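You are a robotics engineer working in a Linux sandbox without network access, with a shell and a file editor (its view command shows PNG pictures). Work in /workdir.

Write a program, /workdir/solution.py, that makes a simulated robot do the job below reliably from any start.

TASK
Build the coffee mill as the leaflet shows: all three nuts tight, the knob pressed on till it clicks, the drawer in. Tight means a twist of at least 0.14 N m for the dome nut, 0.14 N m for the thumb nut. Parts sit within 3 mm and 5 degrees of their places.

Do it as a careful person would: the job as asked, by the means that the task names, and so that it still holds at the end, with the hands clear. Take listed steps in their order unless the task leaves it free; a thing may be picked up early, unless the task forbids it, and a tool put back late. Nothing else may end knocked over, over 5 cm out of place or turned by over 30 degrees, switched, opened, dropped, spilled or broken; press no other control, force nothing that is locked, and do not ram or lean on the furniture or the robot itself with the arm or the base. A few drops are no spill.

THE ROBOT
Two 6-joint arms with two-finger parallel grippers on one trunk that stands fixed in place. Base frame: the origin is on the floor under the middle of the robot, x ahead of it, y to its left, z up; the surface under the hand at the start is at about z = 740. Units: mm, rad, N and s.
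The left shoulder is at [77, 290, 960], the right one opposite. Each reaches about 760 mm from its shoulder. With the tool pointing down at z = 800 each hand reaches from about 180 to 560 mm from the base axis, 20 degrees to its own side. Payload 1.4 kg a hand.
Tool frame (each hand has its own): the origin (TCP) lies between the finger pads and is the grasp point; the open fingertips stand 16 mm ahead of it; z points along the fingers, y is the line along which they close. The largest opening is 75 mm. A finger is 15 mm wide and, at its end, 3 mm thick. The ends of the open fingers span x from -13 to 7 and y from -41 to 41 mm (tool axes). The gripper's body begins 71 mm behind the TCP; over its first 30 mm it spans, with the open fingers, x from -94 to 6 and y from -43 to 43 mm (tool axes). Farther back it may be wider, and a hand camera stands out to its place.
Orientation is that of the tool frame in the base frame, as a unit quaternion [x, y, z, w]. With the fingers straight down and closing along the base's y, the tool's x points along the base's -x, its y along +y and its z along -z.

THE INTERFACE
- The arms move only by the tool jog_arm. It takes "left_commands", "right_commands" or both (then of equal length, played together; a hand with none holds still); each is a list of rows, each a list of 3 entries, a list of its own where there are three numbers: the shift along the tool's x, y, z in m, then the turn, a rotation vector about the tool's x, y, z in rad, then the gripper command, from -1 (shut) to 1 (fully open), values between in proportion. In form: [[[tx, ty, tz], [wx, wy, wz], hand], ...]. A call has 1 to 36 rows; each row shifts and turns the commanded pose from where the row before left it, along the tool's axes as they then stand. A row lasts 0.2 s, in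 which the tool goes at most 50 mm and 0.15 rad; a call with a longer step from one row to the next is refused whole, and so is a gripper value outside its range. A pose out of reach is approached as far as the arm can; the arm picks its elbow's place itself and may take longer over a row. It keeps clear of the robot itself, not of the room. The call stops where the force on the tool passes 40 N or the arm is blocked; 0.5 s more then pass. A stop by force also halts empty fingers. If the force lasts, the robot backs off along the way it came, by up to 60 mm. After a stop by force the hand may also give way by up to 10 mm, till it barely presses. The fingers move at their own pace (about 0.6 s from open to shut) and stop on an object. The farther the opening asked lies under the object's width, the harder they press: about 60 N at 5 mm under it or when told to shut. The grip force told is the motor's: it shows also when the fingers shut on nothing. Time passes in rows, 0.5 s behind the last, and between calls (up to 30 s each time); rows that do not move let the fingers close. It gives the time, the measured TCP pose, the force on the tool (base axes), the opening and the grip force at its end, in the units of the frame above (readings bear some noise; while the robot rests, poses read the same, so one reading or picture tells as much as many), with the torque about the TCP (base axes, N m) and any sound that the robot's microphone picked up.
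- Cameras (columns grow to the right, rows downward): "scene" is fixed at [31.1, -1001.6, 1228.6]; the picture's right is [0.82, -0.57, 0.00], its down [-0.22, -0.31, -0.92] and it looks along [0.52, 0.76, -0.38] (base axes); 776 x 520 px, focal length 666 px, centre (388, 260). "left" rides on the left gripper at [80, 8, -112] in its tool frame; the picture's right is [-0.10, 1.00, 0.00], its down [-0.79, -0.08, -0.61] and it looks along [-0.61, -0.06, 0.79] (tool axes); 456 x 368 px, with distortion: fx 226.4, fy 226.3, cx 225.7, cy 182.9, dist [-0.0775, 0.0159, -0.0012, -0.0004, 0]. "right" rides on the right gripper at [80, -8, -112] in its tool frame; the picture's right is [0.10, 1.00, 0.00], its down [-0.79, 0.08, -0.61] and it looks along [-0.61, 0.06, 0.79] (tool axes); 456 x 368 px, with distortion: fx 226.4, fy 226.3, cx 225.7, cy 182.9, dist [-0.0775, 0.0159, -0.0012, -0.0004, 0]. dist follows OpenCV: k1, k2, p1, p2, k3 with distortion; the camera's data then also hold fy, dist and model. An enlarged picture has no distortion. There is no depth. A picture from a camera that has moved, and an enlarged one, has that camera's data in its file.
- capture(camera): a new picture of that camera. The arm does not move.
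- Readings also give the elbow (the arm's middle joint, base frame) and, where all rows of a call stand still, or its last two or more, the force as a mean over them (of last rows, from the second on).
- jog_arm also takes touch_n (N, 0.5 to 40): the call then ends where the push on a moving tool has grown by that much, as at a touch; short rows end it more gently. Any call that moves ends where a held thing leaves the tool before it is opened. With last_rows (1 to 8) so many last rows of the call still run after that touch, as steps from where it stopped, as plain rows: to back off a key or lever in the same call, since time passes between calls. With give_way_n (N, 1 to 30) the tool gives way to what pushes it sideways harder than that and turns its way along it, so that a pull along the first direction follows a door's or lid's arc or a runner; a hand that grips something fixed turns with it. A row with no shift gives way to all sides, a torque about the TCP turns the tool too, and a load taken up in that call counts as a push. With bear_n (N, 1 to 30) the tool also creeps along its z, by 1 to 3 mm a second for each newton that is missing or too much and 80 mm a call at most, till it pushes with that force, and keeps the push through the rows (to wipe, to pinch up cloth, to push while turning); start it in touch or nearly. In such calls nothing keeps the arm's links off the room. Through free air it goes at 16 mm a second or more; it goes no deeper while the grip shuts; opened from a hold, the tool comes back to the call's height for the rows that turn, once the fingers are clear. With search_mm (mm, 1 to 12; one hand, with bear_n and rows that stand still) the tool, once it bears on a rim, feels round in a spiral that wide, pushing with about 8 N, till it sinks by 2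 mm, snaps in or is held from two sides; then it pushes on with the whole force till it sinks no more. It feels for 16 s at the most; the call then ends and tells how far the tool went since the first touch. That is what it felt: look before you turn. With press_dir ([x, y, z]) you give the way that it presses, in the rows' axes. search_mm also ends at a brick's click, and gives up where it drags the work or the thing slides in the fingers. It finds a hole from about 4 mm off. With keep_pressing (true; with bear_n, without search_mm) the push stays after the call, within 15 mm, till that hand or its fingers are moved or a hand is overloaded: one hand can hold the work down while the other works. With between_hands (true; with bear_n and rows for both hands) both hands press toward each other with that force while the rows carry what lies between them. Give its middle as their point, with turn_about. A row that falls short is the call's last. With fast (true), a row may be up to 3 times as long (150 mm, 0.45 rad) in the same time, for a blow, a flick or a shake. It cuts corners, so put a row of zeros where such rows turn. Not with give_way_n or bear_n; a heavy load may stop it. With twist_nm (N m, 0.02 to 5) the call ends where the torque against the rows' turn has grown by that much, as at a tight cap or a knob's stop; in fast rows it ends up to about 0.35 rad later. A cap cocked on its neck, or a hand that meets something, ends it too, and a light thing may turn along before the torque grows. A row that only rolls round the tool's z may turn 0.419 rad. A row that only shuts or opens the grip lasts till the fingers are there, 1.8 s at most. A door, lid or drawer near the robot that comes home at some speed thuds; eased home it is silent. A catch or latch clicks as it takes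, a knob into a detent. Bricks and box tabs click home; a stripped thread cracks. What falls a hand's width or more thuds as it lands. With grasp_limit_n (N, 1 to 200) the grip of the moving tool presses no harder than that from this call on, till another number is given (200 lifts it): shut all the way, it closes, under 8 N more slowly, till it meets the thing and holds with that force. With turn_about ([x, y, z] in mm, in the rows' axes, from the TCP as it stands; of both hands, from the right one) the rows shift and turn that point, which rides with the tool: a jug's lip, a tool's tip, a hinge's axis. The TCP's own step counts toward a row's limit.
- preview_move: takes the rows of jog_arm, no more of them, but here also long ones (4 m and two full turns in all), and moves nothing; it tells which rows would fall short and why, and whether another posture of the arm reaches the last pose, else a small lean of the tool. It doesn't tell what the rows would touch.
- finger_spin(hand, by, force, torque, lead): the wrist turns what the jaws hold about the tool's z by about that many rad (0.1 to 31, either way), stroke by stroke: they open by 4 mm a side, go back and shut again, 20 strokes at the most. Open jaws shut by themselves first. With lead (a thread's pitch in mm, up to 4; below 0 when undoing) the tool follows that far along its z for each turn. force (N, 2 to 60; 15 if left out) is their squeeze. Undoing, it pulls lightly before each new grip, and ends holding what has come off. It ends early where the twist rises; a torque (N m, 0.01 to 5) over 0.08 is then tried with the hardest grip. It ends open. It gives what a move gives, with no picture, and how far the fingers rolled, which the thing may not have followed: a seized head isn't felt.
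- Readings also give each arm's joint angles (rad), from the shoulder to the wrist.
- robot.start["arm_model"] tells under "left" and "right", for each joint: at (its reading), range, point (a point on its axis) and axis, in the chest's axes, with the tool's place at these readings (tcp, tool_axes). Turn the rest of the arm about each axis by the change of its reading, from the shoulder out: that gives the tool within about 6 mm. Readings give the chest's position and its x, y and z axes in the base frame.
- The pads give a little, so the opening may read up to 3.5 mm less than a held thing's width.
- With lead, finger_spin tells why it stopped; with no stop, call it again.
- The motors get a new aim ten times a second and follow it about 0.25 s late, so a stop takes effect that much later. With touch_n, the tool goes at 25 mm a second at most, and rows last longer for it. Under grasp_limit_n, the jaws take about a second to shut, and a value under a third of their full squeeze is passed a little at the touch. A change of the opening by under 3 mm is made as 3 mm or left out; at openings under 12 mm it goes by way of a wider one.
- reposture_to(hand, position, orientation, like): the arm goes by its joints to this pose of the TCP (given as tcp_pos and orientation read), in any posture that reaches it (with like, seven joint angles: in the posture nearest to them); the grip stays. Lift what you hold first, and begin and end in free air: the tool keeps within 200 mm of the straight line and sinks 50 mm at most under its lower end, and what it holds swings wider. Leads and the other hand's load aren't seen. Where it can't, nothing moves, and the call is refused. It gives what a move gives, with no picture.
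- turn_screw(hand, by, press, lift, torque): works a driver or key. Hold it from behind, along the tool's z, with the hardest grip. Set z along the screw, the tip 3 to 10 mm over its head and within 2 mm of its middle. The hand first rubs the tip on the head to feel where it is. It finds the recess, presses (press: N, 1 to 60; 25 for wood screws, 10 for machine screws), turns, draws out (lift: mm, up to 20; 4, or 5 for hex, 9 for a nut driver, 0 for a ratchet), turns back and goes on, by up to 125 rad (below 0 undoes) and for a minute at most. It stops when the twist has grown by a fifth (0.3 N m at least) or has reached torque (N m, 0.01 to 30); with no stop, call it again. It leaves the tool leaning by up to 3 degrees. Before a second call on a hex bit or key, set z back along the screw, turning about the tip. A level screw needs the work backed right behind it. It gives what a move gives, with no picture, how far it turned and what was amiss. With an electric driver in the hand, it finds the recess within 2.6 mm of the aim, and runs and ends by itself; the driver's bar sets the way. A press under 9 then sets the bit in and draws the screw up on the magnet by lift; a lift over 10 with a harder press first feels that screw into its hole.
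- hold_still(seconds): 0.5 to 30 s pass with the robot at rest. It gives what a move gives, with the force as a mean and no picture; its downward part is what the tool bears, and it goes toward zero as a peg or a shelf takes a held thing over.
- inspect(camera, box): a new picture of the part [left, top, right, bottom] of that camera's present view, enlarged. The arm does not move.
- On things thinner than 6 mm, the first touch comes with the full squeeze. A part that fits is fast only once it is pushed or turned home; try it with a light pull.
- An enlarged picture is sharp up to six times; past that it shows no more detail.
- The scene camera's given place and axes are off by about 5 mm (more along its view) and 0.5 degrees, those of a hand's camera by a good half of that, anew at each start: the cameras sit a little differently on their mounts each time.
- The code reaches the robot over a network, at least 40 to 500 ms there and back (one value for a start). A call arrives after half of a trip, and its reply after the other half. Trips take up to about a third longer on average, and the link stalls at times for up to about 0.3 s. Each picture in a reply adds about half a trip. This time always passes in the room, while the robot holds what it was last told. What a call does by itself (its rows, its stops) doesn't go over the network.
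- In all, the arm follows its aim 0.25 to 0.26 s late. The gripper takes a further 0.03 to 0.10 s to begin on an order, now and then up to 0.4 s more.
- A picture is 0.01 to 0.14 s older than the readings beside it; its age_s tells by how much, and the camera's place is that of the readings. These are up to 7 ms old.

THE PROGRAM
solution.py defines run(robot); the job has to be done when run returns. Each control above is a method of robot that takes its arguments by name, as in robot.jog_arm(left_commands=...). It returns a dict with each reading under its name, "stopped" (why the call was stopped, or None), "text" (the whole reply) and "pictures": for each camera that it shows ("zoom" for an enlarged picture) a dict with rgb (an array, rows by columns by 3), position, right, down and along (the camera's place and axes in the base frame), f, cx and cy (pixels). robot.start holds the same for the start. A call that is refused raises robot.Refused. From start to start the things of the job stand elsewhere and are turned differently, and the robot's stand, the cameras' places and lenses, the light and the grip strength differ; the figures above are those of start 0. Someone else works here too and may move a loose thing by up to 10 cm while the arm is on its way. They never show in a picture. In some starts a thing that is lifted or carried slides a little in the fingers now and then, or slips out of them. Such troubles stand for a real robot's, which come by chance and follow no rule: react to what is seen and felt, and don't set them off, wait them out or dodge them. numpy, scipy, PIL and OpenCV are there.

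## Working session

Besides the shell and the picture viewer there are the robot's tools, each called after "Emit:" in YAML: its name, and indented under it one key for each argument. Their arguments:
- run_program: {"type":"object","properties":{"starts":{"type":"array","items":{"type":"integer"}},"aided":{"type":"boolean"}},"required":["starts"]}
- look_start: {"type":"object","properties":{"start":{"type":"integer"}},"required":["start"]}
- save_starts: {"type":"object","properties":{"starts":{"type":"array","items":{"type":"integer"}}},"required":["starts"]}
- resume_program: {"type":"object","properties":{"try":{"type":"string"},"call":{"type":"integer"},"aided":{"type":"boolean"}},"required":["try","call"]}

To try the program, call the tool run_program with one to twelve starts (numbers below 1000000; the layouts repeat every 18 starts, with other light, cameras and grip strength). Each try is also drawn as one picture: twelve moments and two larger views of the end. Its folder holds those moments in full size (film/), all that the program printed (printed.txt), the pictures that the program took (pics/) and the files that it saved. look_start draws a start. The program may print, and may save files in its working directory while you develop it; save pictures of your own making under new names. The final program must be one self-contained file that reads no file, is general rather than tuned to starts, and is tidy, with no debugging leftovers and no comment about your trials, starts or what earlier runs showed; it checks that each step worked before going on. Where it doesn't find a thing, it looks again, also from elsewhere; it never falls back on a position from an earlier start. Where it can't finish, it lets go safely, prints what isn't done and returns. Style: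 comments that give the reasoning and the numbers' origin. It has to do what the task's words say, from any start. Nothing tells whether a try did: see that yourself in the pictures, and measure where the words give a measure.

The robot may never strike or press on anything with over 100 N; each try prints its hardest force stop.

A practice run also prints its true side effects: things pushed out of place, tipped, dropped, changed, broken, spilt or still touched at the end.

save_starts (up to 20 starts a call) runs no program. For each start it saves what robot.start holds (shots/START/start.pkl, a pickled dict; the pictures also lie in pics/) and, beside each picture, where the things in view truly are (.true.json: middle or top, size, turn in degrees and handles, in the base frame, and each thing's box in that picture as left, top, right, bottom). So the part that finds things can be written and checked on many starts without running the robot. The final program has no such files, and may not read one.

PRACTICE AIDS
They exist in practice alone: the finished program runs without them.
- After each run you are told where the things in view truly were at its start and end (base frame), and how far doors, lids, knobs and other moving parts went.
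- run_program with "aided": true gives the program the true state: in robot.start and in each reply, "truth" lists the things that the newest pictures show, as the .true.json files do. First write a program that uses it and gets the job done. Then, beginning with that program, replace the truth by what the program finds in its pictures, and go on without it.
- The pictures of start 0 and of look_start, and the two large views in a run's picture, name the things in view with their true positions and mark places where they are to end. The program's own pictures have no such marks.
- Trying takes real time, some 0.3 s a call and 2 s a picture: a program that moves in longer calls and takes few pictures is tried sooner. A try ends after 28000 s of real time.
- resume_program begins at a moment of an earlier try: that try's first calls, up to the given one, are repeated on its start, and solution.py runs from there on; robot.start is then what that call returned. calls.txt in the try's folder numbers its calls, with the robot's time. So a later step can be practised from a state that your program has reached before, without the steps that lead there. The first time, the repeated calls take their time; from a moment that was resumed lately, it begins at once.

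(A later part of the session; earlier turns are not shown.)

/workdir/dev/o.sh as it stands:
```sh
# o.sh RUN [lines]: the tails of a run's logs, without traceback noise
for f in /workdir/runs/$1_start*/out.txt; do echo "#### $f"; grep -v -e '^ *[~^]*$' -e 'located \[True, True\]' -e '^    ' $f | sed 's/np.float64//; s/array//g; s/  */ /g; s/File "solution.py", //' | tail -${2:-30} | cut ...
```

```bash
cd /workdir; sh dev/o.sh 037 250 220 | grep -v -e located 
```

```text
#### /workdir/runs/037_start7/out.txt
resumed from /workdir/runs/036_start7/ck_1015_dome.pkl
[1022 1539s] refit box 0.55 [ 0.16 -0.35 0. 0. 0. -0.18] at [ 349.54 93.92 740. -172.37 0. ] snap 1
[1026 1539s] refit crank 0.74 [-0.76 -0.66 -2.73 -4.9 13.49 -5.63] at [ 349.2 92.93 911.32 -159.93 2.07] snap 3
[1026 1539s] plan knob 4 5 relay ((2.95), 'right', 3, ([ 370.43, -263.91, 748.99, 78.95, 76. ]), '->', ([313.61, -69.46, 748.99, 123.71, 76. ])) cpu 4
[1030 1551s] refit knob 0.73 [-0.93 -0.44 0. -0. -0. 1.37] at [ 369.51 -264.36 748.99 80.31 76. ] snap 5
[1034 1558s] shut right [-0.02 -0.32 -1.28 -0.39 -0.03 -0.11] F [-0.3 0.4 1.1] w 28.1 
[1035 1559s] borne right [ 0.04 0.12 -39.94 0.01 -0. 0.02] F [ 0.2 0.3 -0.4] w 28.1 
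[1036 1561s] lifted right [ 1.66 0.83 -0.01 0.11 -0.3 0.02] F [-0.8 0.3 0.4] w 28.1 
[1040 1568s] down right [ 1.38 -0.16 -0.61 0.01 -0.03 -0.23] F [-1.5 -1.5 1.4] w 28.1 
[1044 1572s] refit knob 0.57 [ 0.75 -1.89 0. 0. -0. -3.35] at [315.72 -71.44 748.99 120.36 76. ] snap 6
[1044 1572s] plan knob 10 5 direct ((1.79), 'left', 5, ([315.72, -71.44, 748.99, 116.65, 76. ]), '->', ([269.38, 63.47, 918.44, 110.09, 2.07])) cpu 5
[1049 1587s] refit knob 0.74 [ 1.51 1.16 0. -0. 0. 0.59] at [317.23 -70.28 748.99 117.24 76. ] snap 7
[1056 1597s] shut left [ 0.51 -0.99 0.24 -0.28 -0.49 -0.11] F [ 0.4 -1.1 -0.7] w 28.4 
[1057 1598s] borne left [ 0. 0.11 -40. 0.03 -0. -0. ] F [ 1.3 -1. 0.4] w 28.4 
[1058 1600s] lifted left [-1.12 1.56 -2.39 0.02 0.09 0.02] F [-0.1 0.2 -0.9] w 28.4 
[1064 1611s] refit box 0.6 [0.1 0.27 0. 0. 0. 0.06] at [ 349.63 94.2 740. -172.31 0. ] snap 8
[1068 1611s] refit crank 0.67 [ 0.11 -0.1 0.21 -0.3 -0.32 -0.01] at [ 349.4 93.1 911.53 -159.87 1.78] snap 10
[1072 1611s] refit knob 0.83 [ 0.38 -0.27 -1.57 -0.44 -1.24 0.02] at [268.49 66.61 952.19 110.29 1.56] snap 12
[1079 1621s] before left [ 0.18 -0.7 2.66 0.41 -0.38 -0.24] F [-0.7 0. -0.1] w 28.4 
[1085 1627s] inside left [-0.09 0.22 0.22 -0.04 -0.09 -0.02] F [-0.1 -1.6 -0.9] w 28.4 
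[1088 1630s] pressed left [-0.13 1.4 0.85 -0.06 -0.29 0.14] F [-0.7 -0.3 3.9] w 28.4 
[1096 1635s] refit knob 0.74 [-0.61 -1.09 0.28 -0.37 -0.77 1.81] at [269.16 63.77 920.01 111.91 1.23] snap 14
[1096 1635s] left [0.3 0.33 1.65 1.75 1.23] [ 83.82 19.38 180.01 -75.78 1.23]
== checkpoint knob: call 1097 t=1637.5 cpu=9
[1101 1649s] refit knob 0.73 [-0.64 0.12 0. 0. 0. -1.3 ] at [268.52 63.89 920.01 -49.81 0. ] snap 16
[1109 1660s] shut left [-0.03 0.42 0.98 -0.38 -0.26 -0.02] F [ 0.6 -1.4 -0.1] w 28.1 
[1110 1663s] push left [-0.22 0.26 0.98 -0.38 -0.26 -0.02] F [-0.1 -0.8 3.1] w 28.1 12 [85.57 -0.42 9.27]
[1111 1666s] push left [-0.22 0.26 0.98 -0.38 -0.26 -0.02] F [-0.5 0.5 2.5] w 28.1 20 [85.28 0.39 9.01]
[1112 1669s] push left [-0.22 0.26 0.98 -0.38 -0.26 -0.02] F [ 0.3 -0.5 0.2] w 28.1 heard: snap 28 [85.34 0.87 7.8 ]
[1113 1673s] push left [-0.22 0.26 0.98 -0.38 -0.26 -0.02] F [-0.9 1.6 -0.3] w 28.1 36 [85.25 1. 7.64]
[1114 1675s] swung left [0. 0. 0. 0. 0. 0.] F [ 0.9 -0.1 -0.1] w 28.1 [-12.44 -0.35]
[1119 1680s] refit knob 0.71 [ 0.68 0.33 0.28 0.05 -0.31 -0.31] at [265.07 79.53 918.62 -62.24 0.82] snap 17
[1119 1680s] left [ 0.4 1.64 -0.9 109.72 0.82] [ 85.77 3.22 178.62 110.07 0.82]
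== checkpoint press: call 1120 t=1681.1 cpu=9
[1120 1681s] plan drawer 9 2 relay ((2.38), 'left', 19, ([525.82, -82.51, 740. , -91.94, 0. ]), '->', ([376.25, 420. , 740. , -90. , 0. ])) cpu 10
[1123 1686s] refit drawer 0.49 [-0.61 -0.69 0. 0. 0. -0.35] at [525.2 -83.2 740. -92.29 0. ] snap 18
[1130 1695s] shut left [-0.59 0.27 0.43 -0.22 0.4 -0.17] F [ 2.1 -2. 1. ] w 3.2 
[1131 1696s] borne left [ 0.34 -0.39 -39.69 -0.06 -0.01 -0.02] F [ 0.9 -1.5 0.4] w 3.2 
[1132 1698s] lifted left [-0.49 0.15 -6.34 0.19 0.31 0.02] F [ 1.2 -0.7 -2.8] w 3.2 
[1140 1712s] down left [-1.68 -1.7 -0.52 -0.19 0. -0.03] F [-0.1 -0.4 2.1] w 3.2 
[1144 1716s] refit drawer 0.66 [-0.81 -1.16 0. 0. 0. 0.29] at [373.78 417.06 740. -89.71 0. ] snap 19
[1144 1716s] plan drawer 20 2 direct ((0.72), 'left', 4, ([373.78, 417.06, 740. , -89.71, 0. ]), '->', ([ 335.21, 201.03, 754.5 , -172.31, 0. ])) cpu 11
[1147 1721s] refit drawer 0.49 [ 0.27 2.2 0. 0. 0. -0.49] at [374.05 419.26 740. -90.2 0. ] snap 20
[1159 1736s] shut left [ 0.38 -1.59 5.54 -0.53 -0.33 0.03] F [-0.6 0.2 4.2] w 7.0 
[1160 1737s] borne left [ 0.25 0.09 -39.89 0.01 -0.01 -0.01] F [-1.3 -0.2 3. ] w 7.0 
[1161 1739s] lifted left [-0.52 -0.87 -1.72 -0.08 -0.07 0.03] F [ 0.1 0.4 -2. ] w 7.0 
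[1167 1749s] refit box 0.5 [-0.14 -0.21 0. 0. 0. 0.03] at [ 349.49 93.99 740. -172.28 0. ] snap 21
[1171 1749s] refit drawer 0.43 [-0.38 0.04 0.79 0.17 0.01 0.01] at [ 323.66 296.89 777.16 -171.87 0.41] snap 23
[1176 1752s] refit drawer 0.4 [-0.33 0.18 0.46 0.18 0.17 -0. ] at [ 319.28 289.72 752.25 -172.22 0.93] snap 25
[1177 1755s] before left [-0.44 0.8 -0.01 0.2 -0.01 0.02] F [-0.9 0.6 -1.3] w 7.0 
[1178 1757s] drawer left [-1.75 13.43 -1.33 2.38 0.76 -1.08] F [-1.3 3.9 0.3] w 7.3 
[1179 1762s] drawer left [-14.66 30.01 0.28 6.81 3.19 -3.44] F [-2. 8.5 2.5] w 7.3 
Traceback (most recent call last):
millmod.Trouble: the drawer does not go in
```

```bash
cd /workdir; ls; ls src dev; wc -l src/*.py dev/*.py; nproc
```

```text
dev
pics
runs
shots
solution.py
src
start0
v
dev:
__pycache__
anchor.py
b.sh
build.py
cal.py
cat.py
common.py
dry.py
e1.py
e2.py
e3.py
e4.py
e5.py
e6.py
e7.py
e8.py
e9.py
fingers.py
hyper.py
hyper2.py
lg.py
lib0.py
measure.py
mill.py
mont.py
o.sh
off.py
rec.py
rz.py
s.py
session.py
t1.py
t10.py
t2.py
t3.py
t4.py
t5.py
t6.py
t7.py
t8.py
t9.py
tools.py
vis0.py

src:
10_geometry.py
20_camera.py
25_shapes.py
26_parts.py
30_arm.py
40_eyes.py
50_plan.py
60_hands.py
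68_seats.py
70_job.py
72_mill.py
74_nuts.py
76_top.py
   117 src/10_geometry.py
   211 src/20_camera.py
   172 src/25_shapes.py
    78 src/26_parts.py
   400 src/30_arm.py
   129 src/40_eyes.py
   156 src/50_plan.py
   287 src/60_hands.py
    28 src/68_seats.py
    43 src/70_job.py
   149 src/72_mill.py
   126 src/74_nuts.py
   192 src/76_top.py
    17 dev/anchor.py
     5 dev/build.py
    21 dev/cal.py
    21 dev/cat.py
    41 dev/common.py
    12 dev/dry.py
    50 dev/e1.py
    25 dev/e2.py
    15 dev/e3.py
    42 dev/e4.py
    25 dev/e5.py
     1 dev/e6.py
   127 dev/e7.py
     5 dev/e8.py
    21 dev/e9.py
    47 dev/fingers.py
    16 dev/hyper.py
    45 dev/hyper2.py
     7 dev/lg.py
    88 dev/lib0.py
   113 dev/measure.py
  2088 dev/mill.py
    14 dev/mont.py
    26 dev/off.py
    27 dev/rec.py
    25 dev/rz.py
     3 dev/s.py
    53 dev/session.py
    14 dev/t1.py
    21 dev/t10.py
    24 dev/t2.py
    11 dev/t3.py
    12 dev/t4.py
    13 dev/t5.py
     7 dev/t6.py
    34 dev/t7.py
    13 dev/t8.py
     4 dev/t9.py
    40 dev/tools.py
    57 dev/vis0.py
  5318 total
2
```

```bash
cd /workdir; cat src/10_geometry.py src/20_camera.py src/25_shapes.py src/26_parts.py
```

```text
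from functools import cached_property, lru_cache
from itertools import combinations, groupby, product

import cv2
import numpy as np
from scipy.linalg import block_diag
from scipy.optimize import linear_sum_assignment
from scipy.spatial import ConvexHull
from scipy.spatial.transform import Rotation

TABLE = 740.0                       # height of the table top, from the task
EX, EY, EZ = np.eye(3)


class Trouble(Exception):
    """A step did not work out."""


# ---------------------------------------------------------------------------------------------
# Geometry. Poses are 4 x 4 matrices in mm; a small change of pose is (shift, rotation vector).
# ---------------------------------------------------------------------------------------------

def rot(vector):
    return cv2.Rodrigues(np.asarray(vector, float))[0]


def rotvec(R):
    sine = np.array([R[2, 1] - R[1, 2], R[0, 2] - R[2, 0], R[1, 0] - R[0, 1]]) / 2
    size, cosine = norm(sine), (np.trace(R) - 1) / 2
    if cosine < -0.9:               # the sine says little about the axis near half a turn
        return Rotation.from_matrix(R).as_rotvec()
    return sine * (np.arctan2(size, cosine) / size) if size > 1e-9 else sine


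def norm(v):
    return np.linalg.norm(v, axis=-1)


def unit(v):
    return v / np.maximum(norm(v), 1e-9)[..., None]


def wrap(angle, period=2 * np.pi):
    return (angle + period / 2) % period - period / 2


def clockwise(start, end, back=0.5):
    """The turn from one heading to another, as a nut is tightened, or up to so far back."""
    return (start - end + back) % (2 * np.pi) - back


def pose(place=(0, 0, 0), R=np.eye(3)):
    T = np.eye(4)
    T[:3, :3], T[:3, 3] = R, place
    return T


def upright(x, y, z=TABLE, yaw=0.0):
    return pose((x, y, z), rot(EZ * yaw))


def inv(T):
    return pose(-T[:3, 3] @ T[:3, :3], T[:3, :3].T)


def apply(T, points):
    return np.asarray(points, float) @ T[:3, :3].T + T[:3, 3]


def shifted(T, shift):
    return pose(T[:3, 3] + shift, T[:3, :3])


def nudged(T, change):
    """T after a shift and a turn about its own origin, both in the outer axes."""
    return pose(T[:3, 3] + change[:3], rot(change[3:]) @ T[:3, :3])


def change_between(A, B):
    return np.r_[B[:3, 3] - A[:3, 3], rotvec(B[:3, :3] @ A[:3, :3].T)]


def yaw_of(T):
    return np.arctan2(T[1, 0], T[0, 0])


def tilt_of(T):
    return np.arccos(np.clip(T[2, 2], -1, 1))


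def heading(angle):
    return np.array([np.cos(angle), np.sin(angle), 0.0])


def hand_axes(yaw, lean=0.0):
    """Fingers down, leaning out towards the heading yaw, with the camera behind them."""
    return rot(EZ * yaw) @ rot(-EY * lean) @ np.diag([-1.0, 1.0, -1.0])


def lever(axes, pivots, point):
    """Change of a pose at the point (6 x n) for a unit turn about each of the axes."""
    return np.vstack([np.cross(axes, point - pivots).T, np.transpose(axes)])


def gently(count):
    """The parts of a way that so many steps reach, with a gentle start and end."""
    speeds = np.minimum(np.minimum(np.arange(count), np.arange(count)[::-1]) * 0.4 + 0.3, 1)
    return np.cumsum(speeds) / speeds.sum()


def slopes(function, steps):
    """Value and Jacobian of a function of a small change, by finite differences."""
    value = function(np.zeros(len(steps)))
    return value, np.stack([(function(d) - value) / d.sum() for d in np.diag(steps)], -1)


POSE_STEPS = np.array([1e-2] * 3 + [1e-4] * 3)


# ---------------------------------------------------------------------------------------------
# Pictures, and the table's grain as the frame of reference
# ---------------------------------------------------------------------------------------------

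class View:
    """A picture and the pose T of the camera that took it."""

    def __init__(self, picture):
        self.rgb = np.ascontiguousarray(picture["rgb"], np.uint8)
        self.size = np.array(self.rgb.shape[1::-1])
        axes = np.array([picture["right"], picture["down"], picture["along"]]).T
        self.given = pose(picture["position"], Rotation.from_matrix(axes).as_matrix())
        self.T = self.given
        self.f = np.array([picture["f"], picture.get("fy", picture["f"])])
        self.centre = np.array([picture["cx"], picture["cy"]]) - 0.5    # pixel centres at 0, 1, ...
        self.dist = picture.get("dist")
        self.blind = np.zeros(self.rgb.shape[:2], bool)                 # covered by the hand
        self.cache = {}

    @property
    def eye(self):
        return self.T[:3, 3]

    def project(self, points, T=None):
        T = self.T if T is None else T
        local = (points - T[:3, 3]) @ T[:3, :3]
        flat = np.clip(local[..., :2] / np.maximum(local[..., 2:], 1e-3), -1.7, 1.7)
        if self.dist is not None:
            k1, k2, p1, p2, k3 = self.dist
            x, y = flat[..., 0], flat[..., 1]
            r2 = x * x + y * y
            gain = 1 + r2 * (k1 + r2 * (k2 + r2 * k3)) + 2 * (p1 * y + p2 * x)
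            flat = np.stack([x * gain + p2 * r2, y * gain + p1 * r2], -1)
        return flat * self.f + self.centre

    def rays(self, pixels, T=None):
        flat = (np.asarray(pixels, float) - self.centre) / self.f
        if self.dist is not None:
            flat = cv2.undistortPoints(flat.reshape(-1, 1, 2), np.eye(3),
                                       np.array(self.dist, float)).reshape(flat.shape)
        T = self.T if T is None else T
        return np.concatenate([flat, np.ones_like(flat[..., :1])], -1) @ T[:3, :3].T

    def on_level(self, pixels, z=TABLE, T=None):
        T = self.T if T is None else T
        rays = self.rays(pixels, T)
        return T[:3, 3] + rays * (z - T[2, 3]) / np.minimum(rays[..., 2:], -1e-3)

    def shows(self, pixels, margin=2):
        inside = np.all((pixels >= margin) & (pixels <= self.size - 1 - margin), -1)
        index = np.clip(pixels, 0, self.size - 1).astype(int)
        return inside & ~self.blind[index[..., 1], index[..., 0]]

    def scale_at(self, point):
        """Pixels per mm."""
        return self.f[0] / max((point - self.eye) @ self.T[:3, 2], 1.0)

    def blurred(self, sigma):
        sigma = round(sigma, 1)
        if sigma not in self.cache:
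            self.cache[sigma] = cv2.GaussianBlur(self.rgb.astype(np.float32), (0, 0), sigma)
        return self.cache[sigma]


def sample(image, pixels):
    """Bilinear lookup at an array of pixels (..., 2)."""
    flat = np.asarray(pixels, np.float32).reshape(-1, 2)
    count = len(flat)
    flat = np.resize(flat, (count // 1024 + 1, 1024, 2))      # remap wants a map under 32768 wide
    values = cv2.remap(image, flat, None, cv2.INTER_LINEAR, borderMode=cv2.BORDER_REPLICATE)
    return values.reshape(-1, *image.shape[2:])[:count].reshape(*np.shape(pixels)[:-1],
                                                                *image.shape[2:])


class TableMap:
    """The speckled table top seen from above.

    The arm's readings are off by degrees, but a hand picture laid onto this map gives its camera's
    true pose to a fraction of a millimetre, since some hundred patches of grain match."""

    CELL = 1.5                      # mm; the speckles are 5 to 10 mm across
    CORNER = np.array([120.0, -750.0])
    SHAPE = (600, 1000)             # a little more than both arms can reach
    PATCH = 14                      # half a patch, in cells

    def __init__(self):
        self.grain = np.zeros(self.SHAPE, np.float32)
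        self.edges = None           # lines round the table top
        self.coarse = self.points(np.moveaxis(np.mgrid[:self.SHAPE[0]:5, :self.SHAPE[1]:5], 0, -1))

    def points(self, cells):
        return np.insert(self.CORNER + np.asarray(cells) * self.CELL, 2, TABLE, axis=-1)

    def cells(self, points):
        index = np.rint((np.asarray(points)[..., :2] - self.CORNER) / self.CELL).astype(int)
        index = np.clip(index, 0, np.array(self.SHAPE) - 1)
        return index[..., 0], index[..., 1]

    def spread(self, coarse):
        return cv2.warpAffine(coarse.astype(np.float32), np.array([[5.0, 0, 0], [0, 5.0, 0]]),
                              self.SHAPE[::-1], borderMode=cv2.BORDER_REPLICATE)

    def lay(self, view):
        """The picture as it falls on the table's plane, and how many pixels a cell gets."""
        pixels = self.spread(view.project(self.coarse))
        seen = cv2.remap((~view.blind).astype(np.uint8), pixels, None, cv2.INTER_NEAREST)
        # Along the line of sight the picture is foreshortened, and that limits its worth.
        finest = view.f[0] * self.CELL * (view.eye[2] - TABLE) / norm(self.coarse - view.eye) ** 2
        return cv2.remap(view.blurred(0.6), pixels, None, cv2.INTER_LINEAR), seen * self.spread(finest)

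    def grain_of(self, view):
        """Speckles of the grey, not too dark areas, brought to an even contrast; and their worth."""
        image, worth = self.lay(view)
        red, green, blue = cv2.split(cv2.GaussianBlur(image, (0, 0), 1.5))
        high = np.maximum(np.maximum(red, green), blue)
        low = np.minimum(np.minimum(red, green), blue)
        grey = (worth > 0.3) & (high - low < 0.25 * high) & (high > 45)
        grey = cv2.erode(grey.astype(np.float32), np.ones((5, 5), np.uint8))

        def mean(values, sigma):
            return (cv2.GaussianBlur(values * grey, (0, 0), sigma)
                    / (cv2.GaussianBlur(grey, (0, 0), sigma) + 1e-4))

        light = np.log(cv2.cvtColor(image, cv2.COLOR_RGB2GRAY) + 5)
        detail = mean(light, 1.0) - mean(light, 4.0)
        detail /= np.sqrt(mean(detail ** 2, 8.0)) + 0.004
        return np.clip(detail, -2, 2) * grey, np.minimum(worth, 1.2) * grey

    def blend(self, views):
        """The views' common grain, with the finer views counting for more."""
        total, weight = 0, 1e-3
        for view in views:
            grain, worth = self.grain_of(view)
            total, weight = total + grain * worth ** 2, weight + worth ** 2
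        return total / weight

    def survey(self, views):
        """Take the grain from views of known pose. The table is where they agree on it."""
        grains = [self.grain_of(view) for view in views]
        total = sum(grain * worth ** 2 for grain, worth in grains)
        weight = sum(worth ** 2 for _, worth in grains) + 1e-3
        self.grain = total / weight
        agreed = np.zeros(self.SHAPE, bool)
        for (grain, worth), view in zip(grains, views):
            if view.dist is not None:       # the scene camera's tiles would only agree with themselves
                other = (total - grain * worth ** 2) / (weight - worth ** 2)
                both, own, others = (cv2.GaussianBlur(a * b, (0, 0), 5) for a, b in
                                     ((grain, other), (grain, grain), (other, other)))
                agreed |= (both > 0.65 * np.sqrt((own + 0.05) * (others + 0.05))) & (grain * other != 0)
        agreed = cv2.morphologyEx(agreed.astype(np.uint8), cv2.MORPH_OPEN, np.ones((9, 9), np.uint8))
        _, labels, stats, _ = cv2.connectedComponentsWithStats(agreed)
        cells = np.argwhere(labels == 1 + np.argmax(stats[1:, cv2.CC_STAT_AREA]))
        self.edges = ConvexHull(self.points(cells)[:, :2]).equations

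    def inside(self, points):
        """How far points lie inside the table's edge. The outline found is up to 20 mm too wide."""
        return -(points[..., :2] @ self.edges[:, :2].T + self.edges[:, 2]).max(-1) - 15

    def match(self, grain, other, search):
        """Places in one grain, and the same places in the other, up to search mm away."""
        half, search = self.PATCH, int(search / self.CELL) + 1
        span = half + search
        filled = cv2.blur(((grain != 0) & (other != 0)).astype(np.float32), (2 * half, 2 * half))
        spots, shifts = [], []
        for i, j in np.argwhere(filled[span:-span:half, span:-span:half] > 0.8) * half + span:
            scores = cv2.matchTemplate(other[i - span:i + span, j - span:j + span],
                                       grain[i - half:i + half, j - half:j + half],
                                       cv2.TM_CCOEFF_NORMED)
            _, best, _, (b, a) = cv2.minMaxLoc(scores)
            if best > 0.55 and 0 < a < 2 * search and 0 < b < 2 * search:
                low, high = scores[[a - 1, a], [b, b - 1]], scores[[a + 1, a], [b, b + 1]]
                fine = (low - high) / (2 * (low + high - 2 * best) - 1e-9)  # a parabola's peak
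                # Along a straight edge, such as a floor board's, the match is undecided.
                if scores[max(a - 4, 0):a + 5:8, max(b - 4, 0):b + 5:4].max() < best - 0.15:
                    spots.append([i - 0.5, j - 0.5])
                    shifts.append(np.array([a, b]) + fine - search)
        spots = np.reshape(spots, (-1, 2))
        return self.points(spots), self.points(spots + np.reshape(shifts, (-1, 2)))

    def locate(self, view, doubt):
        """Move the camera, now off by up to doubt mm on the table, to its true pose.

        Gives the pose's covariance, or None (and leaves the pose) if too little table matches."""
        guess = view.T
        prior = np.diag(1 / np.square([doubt / 2] * 3 + [doubt / 400] * 3))
        search = doubt
        for _ in range(4):
            seeming, points = self.match(self.grain_of(view)[0], self.grain, search)
            if len(points) < 12:
                break
            pixels, before = view.project(seeming), view.project(points)
            for tolerance in (search / 2, search / 4, 1.0, 0.5, 0.3, 0.3):
                miss, J = slopes(lambda d: view.project(points, nudged(view.T, d)) - pixels,
                                 POSE_STEPS)
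                H, pull = normal_equations(miss, J, tolerance)
                view.T = nudged(view.T, -np.linalg.solve(
                    H + prior, pull + prior @ change_between(guess, view.T)))
            if np.sum(norm(miss) < 0.7) >= 15 and np.median(norm(pixels - before)) < 3:
                return np.linalg.inv(H + prior)
            search = max(search / 3, 5)
        view.T = guess
        return None


def normal_equations(miss, J, tolerance):
    """For matches that miss by so many pixels; those beyond the tolerance count less and less."""
    # Overlapping patches share their noise: count each as good to 0.3 px only.
    weight = 1 / (1 + (norm(miss) / tolerance) ** 2) ** 2 / 0.3 ** 2
    return np.einsum("n,nai,naj->ij", weight, J, J), np.einsum("n,nai,na->i", weight, J, miss)


# ---------------------------------------------------------------------------------------------
# Shapes, and fitting them to pictures
# ---------------------------------------------------------------------------------------------

def circle(radius, z, at=(0, 0)):
    angles = np.linspace(0, 2 * np.pi, 41 if radius > 5 else 21)
    return np.c_[at[0] + radius * np.cos(angles), at[1] + radius * np.sin(angles), 0 * angles + z]


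def turned(*profile, at=(0, 0)):
    """Corners of a round body from the (radius, height) pairs of its profile."""
    return np.vstack([circle(radius, z, at)[1:] for radius, z in profile])


def rod(radius, low, high, at=(0, 0)):
    return turned((radius, low), (radius, high), at=at)


def block(xs, ys, zs):
    """Corners of a box; a single number stands for the span from minus to plus that much."""
    spans = [span if np.ndim(span) else (-span, span) for span in (xs, ys, zs)]
    return np.stack(np.meshgrid(*spans), -1).reshape(-1, 3).astype(float)


def rectangle(xs, ys, zs):
    """The closed outline of a box that is flat along one axis, given there as [position]."""
    return block(xs, ys, zs)[[0, 1, 3, 2, 0]]


def thinned(points, cell=3.0):
    return points[np.unique(np.floor(points / cell), axis=0, return_index=True)[1]]


class Shape:
    """A union of convex solids, each given by its paint and corners, with lines on the surface."""

    def __init__(self, *solids, lines=()):
        self.paints = [paint for paint, _ in solids]
        self.solids = [corners for _, corners in solids]
        self.corners = np.vstack(self.solids)
        self.middle = (self.corners.min(0) + self.corners.max(0)) / 2
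        self.radius = norm(self.corners - self.middle).max()
        planes, ends, sides = [], [], []
        for corners in self.solids:
            hull = ConvexHull(corners)
            planes.append(np.unique(hull.equations.round(4), axis=0))
            face, opposite = np.nonzero(hull.neighbors > np.arange(len(hull.neighbors))[:, None])
            ends.append(corners[hull.simplices[face[:, None], (opposite[:, None] + [1, 2]) % 3]])
            sides.append(hull.equations[np.c_[face, hull.neighbors[face, opposite]], :3])
        for line in lines:
            ends.append(np.stack([line[:-1], line[1:]], 1))
            sides.append(0 * ends[-1])
        self.planes = np.vstack(planes).astype(np.float32)
        self.firsts = np.cumsum([0] + [len(p) for p in planes[:-1]])
        ends, sides = np.vstack(ends), np.vstack(sides)
        flatness = np.sum(sides[:, 0] * sides[:, 1], -1)
        real = flatness < 0.9999
        self.ends, self.sides, self.sharp = ends[real], sides[real], flatness[real] < 0.75
        self.knots = thinned(self.corners)

    @cached_property
    def wire(self):
        """Points along all edges."""
        return thinned(np.vstack([np.linspace(a, b, int(norm(b - a) / 2) + 2) for a, b in self.ends]))

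    def heights(self, T, points):
        """Of the points over each face's plane."""
        local = apply(inv(T), points).astype(np.float32)
        return local @ self.planes[:, :3].T + self.planes[:, 3]

    def distance(self, T, points):
        """From each point to the surface; negative inside, and a little low near corners."""
        return np.maximum.reduceat(self.heights(T, points), self.firsts, -1).min(-1)

    def gap(self, T, other, where):
        """The room between this shape and another; only roughly where it is over 25 mm."""
        apart = self.distance(T, apply(where, other.middle)) - other.radius
        if apart > 25:
            return apart
        return min(self.distance(T, apply(where, other.wire)).min(),
                   other.distance(where, apply(T, self.knots)).min())

    def hides(self, T, points, eye, skin=0.25):
        """Whether the line from each point to the eye runs deeper than skin through a solid."""
        near, far = self.heights(T, points) + skin, self.heights(T, eye) + skin
        crossing = near / np.where(near == far, 1e-6, near - far)
        enters = np.maximum.reduceat(np.where(near > far, crossing, 0), self.firsts, -1)
        leaves = np.minimum.reduceat(np.where(near <= far, crossing, 1), self.firsts, -1)
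        return np.any(np.minimum(leaves, 1) > np.maximum(enters, 0), -1)

    def outline(self, T, view, blockers=(), count=400):
        """Evenly spread points on the visible edges, and the edges' directions, in own axes."""
        facing = np.einsum("nsi,ni->ns", self.sides, apply(inv(T), view.eye) - self.ends[:, 0]) >= 0
        ends = self.ends[(facing[:, 0] != facing[:, 1]) | (self.sharp & facing[:, 0])]
        pixels = view.project(apply(T, ends))
        lengths = np.minimum(norm(pixels[:, 1] - pixels[:, 0]), 1000) + 1e-6
        run = np.cumsum(lengths)
        at = np.linspace(0, run[-1], int(min(run[-1] / 2, count)) + 2)[1:-1]
        edge = np.searchsorted(run, at)
        along = ends[edge, 1] - ends[edge, 0]
        points = ends[edge, 1] - along * ((run[edge] - at) / lengths[edge])[:, None]
        world = apply(T, points)
        seen = view.shows(view.project(world), 3)
        for shape, where, skin in [(self, T, 0.25)] + [(*blocker, -0.7) for blocker in blockers]:
            seen[seen] = ~shape.hides(where, world[seen], view.eye, skin)
        return points[seen], unit(along[seen])

    def draw(self, image, T, view, values=None):
        """Fill the solids into an image of the view, the far ones first."""
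        solids = [apply(T, corners) for corners in self.solids]
        for k in np.argsort([-norm(corners.mean(0) - view.eye) for corners in solids]):
            hull = cv2.convexHull(np.rint(view.project(solids[k]) * 8).astype(np.int32))
            cv2.fillConvexPoly(image, hull, 1 if values is None else int(values[k]), shift=3)
        return image


def edges_near(view, pixels, normals, reach):
    """The offset along each normal of the likeliest edge within reach px, and its strength."""
    step = max(reach / 8, 0.7)
    offsets = np.arange(-9, 10) * step
    light = np.log(sample(view.blurred(0.7 * 2 ** round(np.log2(step / 0.7))),
                          pixels[:, None] + offsets[:, None] * normals[:, None]) + 15)
    slope = norm(light[:, 2:] - light[:, :-2]) / np.sqrt(3)
    low, mid, high = slope[:, :-2], slope[:, 1:-1], slope[:, 2:]
    offsets = offsets[2:-2] + step * (low - high) / np.minimum(2 * (low + high - 2 * mid), -1e-6)
    strength = np.where((mid >= low) & (mid > high), mid ** 2 / (mid ** 2 + 0.08 ** 2), 0)
    best = np.argmax(np.sqrt(mid) * strength * np.exp(-1.5 * (offsets / reach) ** 2), 1)
    rows = np.arange(len(best))
    return np.clip(offsets[rows, best], -9 * step, 9 * step), strength[rows, best]


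def fit(shape, T, views, freedom, reach, blockers=()):
    """Move a shape from T until its edges lie on those in the pictures, up to reach mm away.

    The columns of freedom are the changes of pose that are likely (one standard deviation).
    Gives the pose, and the share of the visible outline that the pictures bear out."""
    start, x = T, np.zeros(freedom.shape[1])
    middle = apply(T, shape.middle)
    scales = [view.scale_at(middle) for view in views]
    rounds = int(np.log(max(reach * max(scales) / 2.5, 1)) / np.log(1.5)) + 3
    for k in range(rounds):
        if k % 3 == 0:
            outlines = [shape.outline(T, view, blockers) for view in views]
        H, pull, borne = np.eye(len(x)), -x, []
        for view, scale, (points, along) in zip(views, scales, outlines):
            if len(points) < 8:
                continue
            world = apply(T, points)
            pixels = view.project(world)
            normals = unit(view.project(world + 0.1 * along @ T[:3, :3].T) - pixels) @ QUARTER_TURN
            span = max(reach * scale / 1.5 ** k, 2.5)
            offsets, strength = edges_near(view, pixels, normals, span)
            push = np.stack([np.sum((view.project(world + 0.1 * e) - pixels) * normals, -1) / 0.1
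                             for e in np.eye(3)], -1)
            J = np.c_[push, np.cross(world - T[:3, 3], push)] @ freedom
            weight, step = strength, np.zeros(len(x))
            for _ in range(4):      # neighbouring points err alike, so each counts for little
                gain = J.T * weight / (span / 2) ** 2
                step = np.linalg.solve(np.eye(len(x)) + gain @ J, gain @ offsets - x)
                weight = strength / (1 + ((offsets - J @ step) / (span / 4)) ** 2)
            H, pull = H + gain @ J, pull + gain @ offsets
            borne.append(strength * (np.abs(offsets) < max(1.0, 0.4 * scale)))
        if not borne:
            return start, 0.0
        x = x + np.linalg.solve(H, pull)
        T = nudged(start, freedom @ x)
    return T, np.concatenate(borne).mean()


QUARTER_TURN = np.array([[0.0, 1.0], [-1.0, 0.0]])


# ---------------------------------------------------------------------------------------------
# The mill's parts and the gripper. All sizes were measured in enlarged pictures, in mm. A part's
# origin is at its foot and on its axis, and its z points up as in the finished mill.
# ---------------------------------------------------------------------------------------------

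TOP = 88.0                          # of the box; its drawer opens towards -y
FLOOR = 12.5                        # of the drawer's opening
STUDS = [(54.2, 54.2), (-54.2, -54.2)]
EARS = [(76.7, 0), (-76.7, 0)]          # the holes in the hopper's arms
PIN = (85, 0)                       # on the crank, for the knob
FORWARD = rot(EX * np.pi / 2).T     # lays a turned body along -y

SHAPES = {
    "box": Shape(("brown", block(74, 74, (3.2, FLOOR))), ("brown", block(69.8, 69.8, (FLOOR, 78.5))),
                 ("brown", block(73, 73, (78.5, TOP))),
                 *[("steel", rod(3, TOP, 104, at)) for at in STUDS],
                 lines=[circle(20, TOP), rectangle(51, [-69.8], (FLOOR + 0.1, 54))]),
    "spindle": Shape(("dark", rod(3, 0, 7.2)), ("dark", turned((14.7, 7.2), (7, 31.3))),
                     ("steel", rod(4.9, 31.3, 120.6)), ("steel", rod(4.3, 120.6, 128.5)),
                     ("steel", turned((2.9, 128.5), (2.9, 133.7), (2.1, 134.5)))),
    "ring burr": Shape(("dark", rod(19.2, 0, 20.8)), ("dark", rod(27, 20.8, 23.8)),
                       ("dark", turned((19.6, 23.8), (19.6, 31.5), (18.6, 33))),
                       lines=[circle(16, 33)]),
    "hopper": Shape(("red", rod(26, 4, 14)), ("red", turned((26, 14), (42.6, 36), (42.6, 44.6))),
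                    ("red", rod(10.1, 32.5, 63)), ("red", block(70, 10, (2, 7))),
                    *[("red", rod(11.8, 0, 8, at)) for at in EARS],
                    lines=[circle(39.6, 44.6), circle(5.5, 63),
                           *[circle(3.7, 8, at) for at in EARS]]),
    "thumb nut": Shape(("brass", rod(10.9, 0.8, 11)), lines=[circle(10.5, 12), circle(3.4, 12)]),
    "lid": Shape(("brass", rod(44.1, 0, 1.7)), ("brass", rod(15.5, 5.7, 16)),
                 lines=[circle(10.6, 16)]),
    "sleeve": Shape(("black", rod(8.9, 0, 12)), lines=[circle(5.8, 11.8)]),
    "setting ring": Shape(("steel", rod(17.2, 0.7, 7.3)), lines=[circle(16.6, 8), circle(5.65, 7.3)]),
    "crank": Shape(("black", block(10.9, 10.9, (0, 7.8))), ("black", block((10.9, 77), 6, (1, 7.2))),
                   ("black", rod(10.6, 0, 8.2, PIN)), ("steel", rod(2.9, 8.2, 24, PIN)),
                   lines=[rectangle(3.9, 3.9, [7.8])]),
    "dome nut": Shape(("steel", rod(10.9, 0.8, 9.6)), ("steel", turned((9, 11), (6.6, 16), (1, 18)))),
    "knob": Shape(("wood", rod(9.1, 0, 18)),
                  ("wood", turned((9.1, 18), (15, 23), (15, 33.5), (13, 36.5), (6.5, 39)))),
    "drawer": Shape(("wood", block(48, (0, 116), (0, 34))), ("brown", block(55.5, (-8, 0), (0, 41))),
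                    ("steel", rod(8.7, 18, 28.5, (0, 20)) @ FORWARD),
                    ("steel", rod(3.5, 8, 18, (0, 20)) @ FORWARD),
                    lines=[rectangle(44, (4, 112), [34])]),
    "stand": Shape(("wood", rod(28, 0, 12)), lines=[circle(4, 12)]),
    # Details of the box and of the spindle that are measured by themselves.
    "stud": Shape(("steel", rod(2.9, 96.5, 104))),
    "square": Shape(("steel", np.vstack([block(3.6, 3.6, (120.6, 126)), block(3, 3, [128.5])])),
                    ("steel", turned((2.9, 128.5), (2.9, 133.7), (2.1, 134.5)))),
}

# The robot's platform, its post and the columns of its arms, in the base frame.
TRUNK = Shape(("black", block((-200, 170), 430, (790, 865))), ("black", rod(70, 865, 1600, (-47, 0))),
              *[("black", rod(60, 865, 1010, (60, y))) for y in (300, -300)])
TIP = 16.0                          # the fingertips stand so far ahead of the TCP


@lru_cache(maxsize=None)
def gripper(opening, whole=False):
    """The hand in its tool frame, whole with the camera. The fingers are triangles that widen away from the camera."""
    inner = opening / 2
    levels = [block((back, 6), (inner, inner + thick), [z]) for back, thick, z in
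              [(-6, 3, TIP), (-31, 8, -12), (-58, 15, -33), (-96, 21, -47), (-96, 24, -71)]]
    fingers = [np.vstack(levels[k:k + 2]) * [1, side, 1] for k in range(4) for side in (1, -1)]
    body = [block((-96, 7), 46, (-95, -60)), block((-78, -10), 34, (-210, -95))]
    camera = [block((68, 102), 24, (-140, -98)), block((-10, 68), 20, (-140, -120))]
    return Shape(*[("black", corners) for corners in fingers + body + whole * camera])


def fingertips(opening):
    """The fingers' ends exactly as the hand camera sees them; only their outer edges count."""
    end = np.vstack([block(5.75, (0.05, 2.9), [15.5]), block((-27.5, 5.75), [0.05], [-12.5]),
                     [[5.75, 7.9, -12.5], [-27.5, 5.9, -12.5]]]) + [0, opening / 2, 0]
    shape = Shape(("black", end), ("black", end * [1, -1, 1]))
    real = np.any(shape.ends[..., 2] > 0, 1)
    shape.ends, shape.sides, shape.sharp = shape.ends[real], shape.sides[real], ~real[real]
    return shape
```

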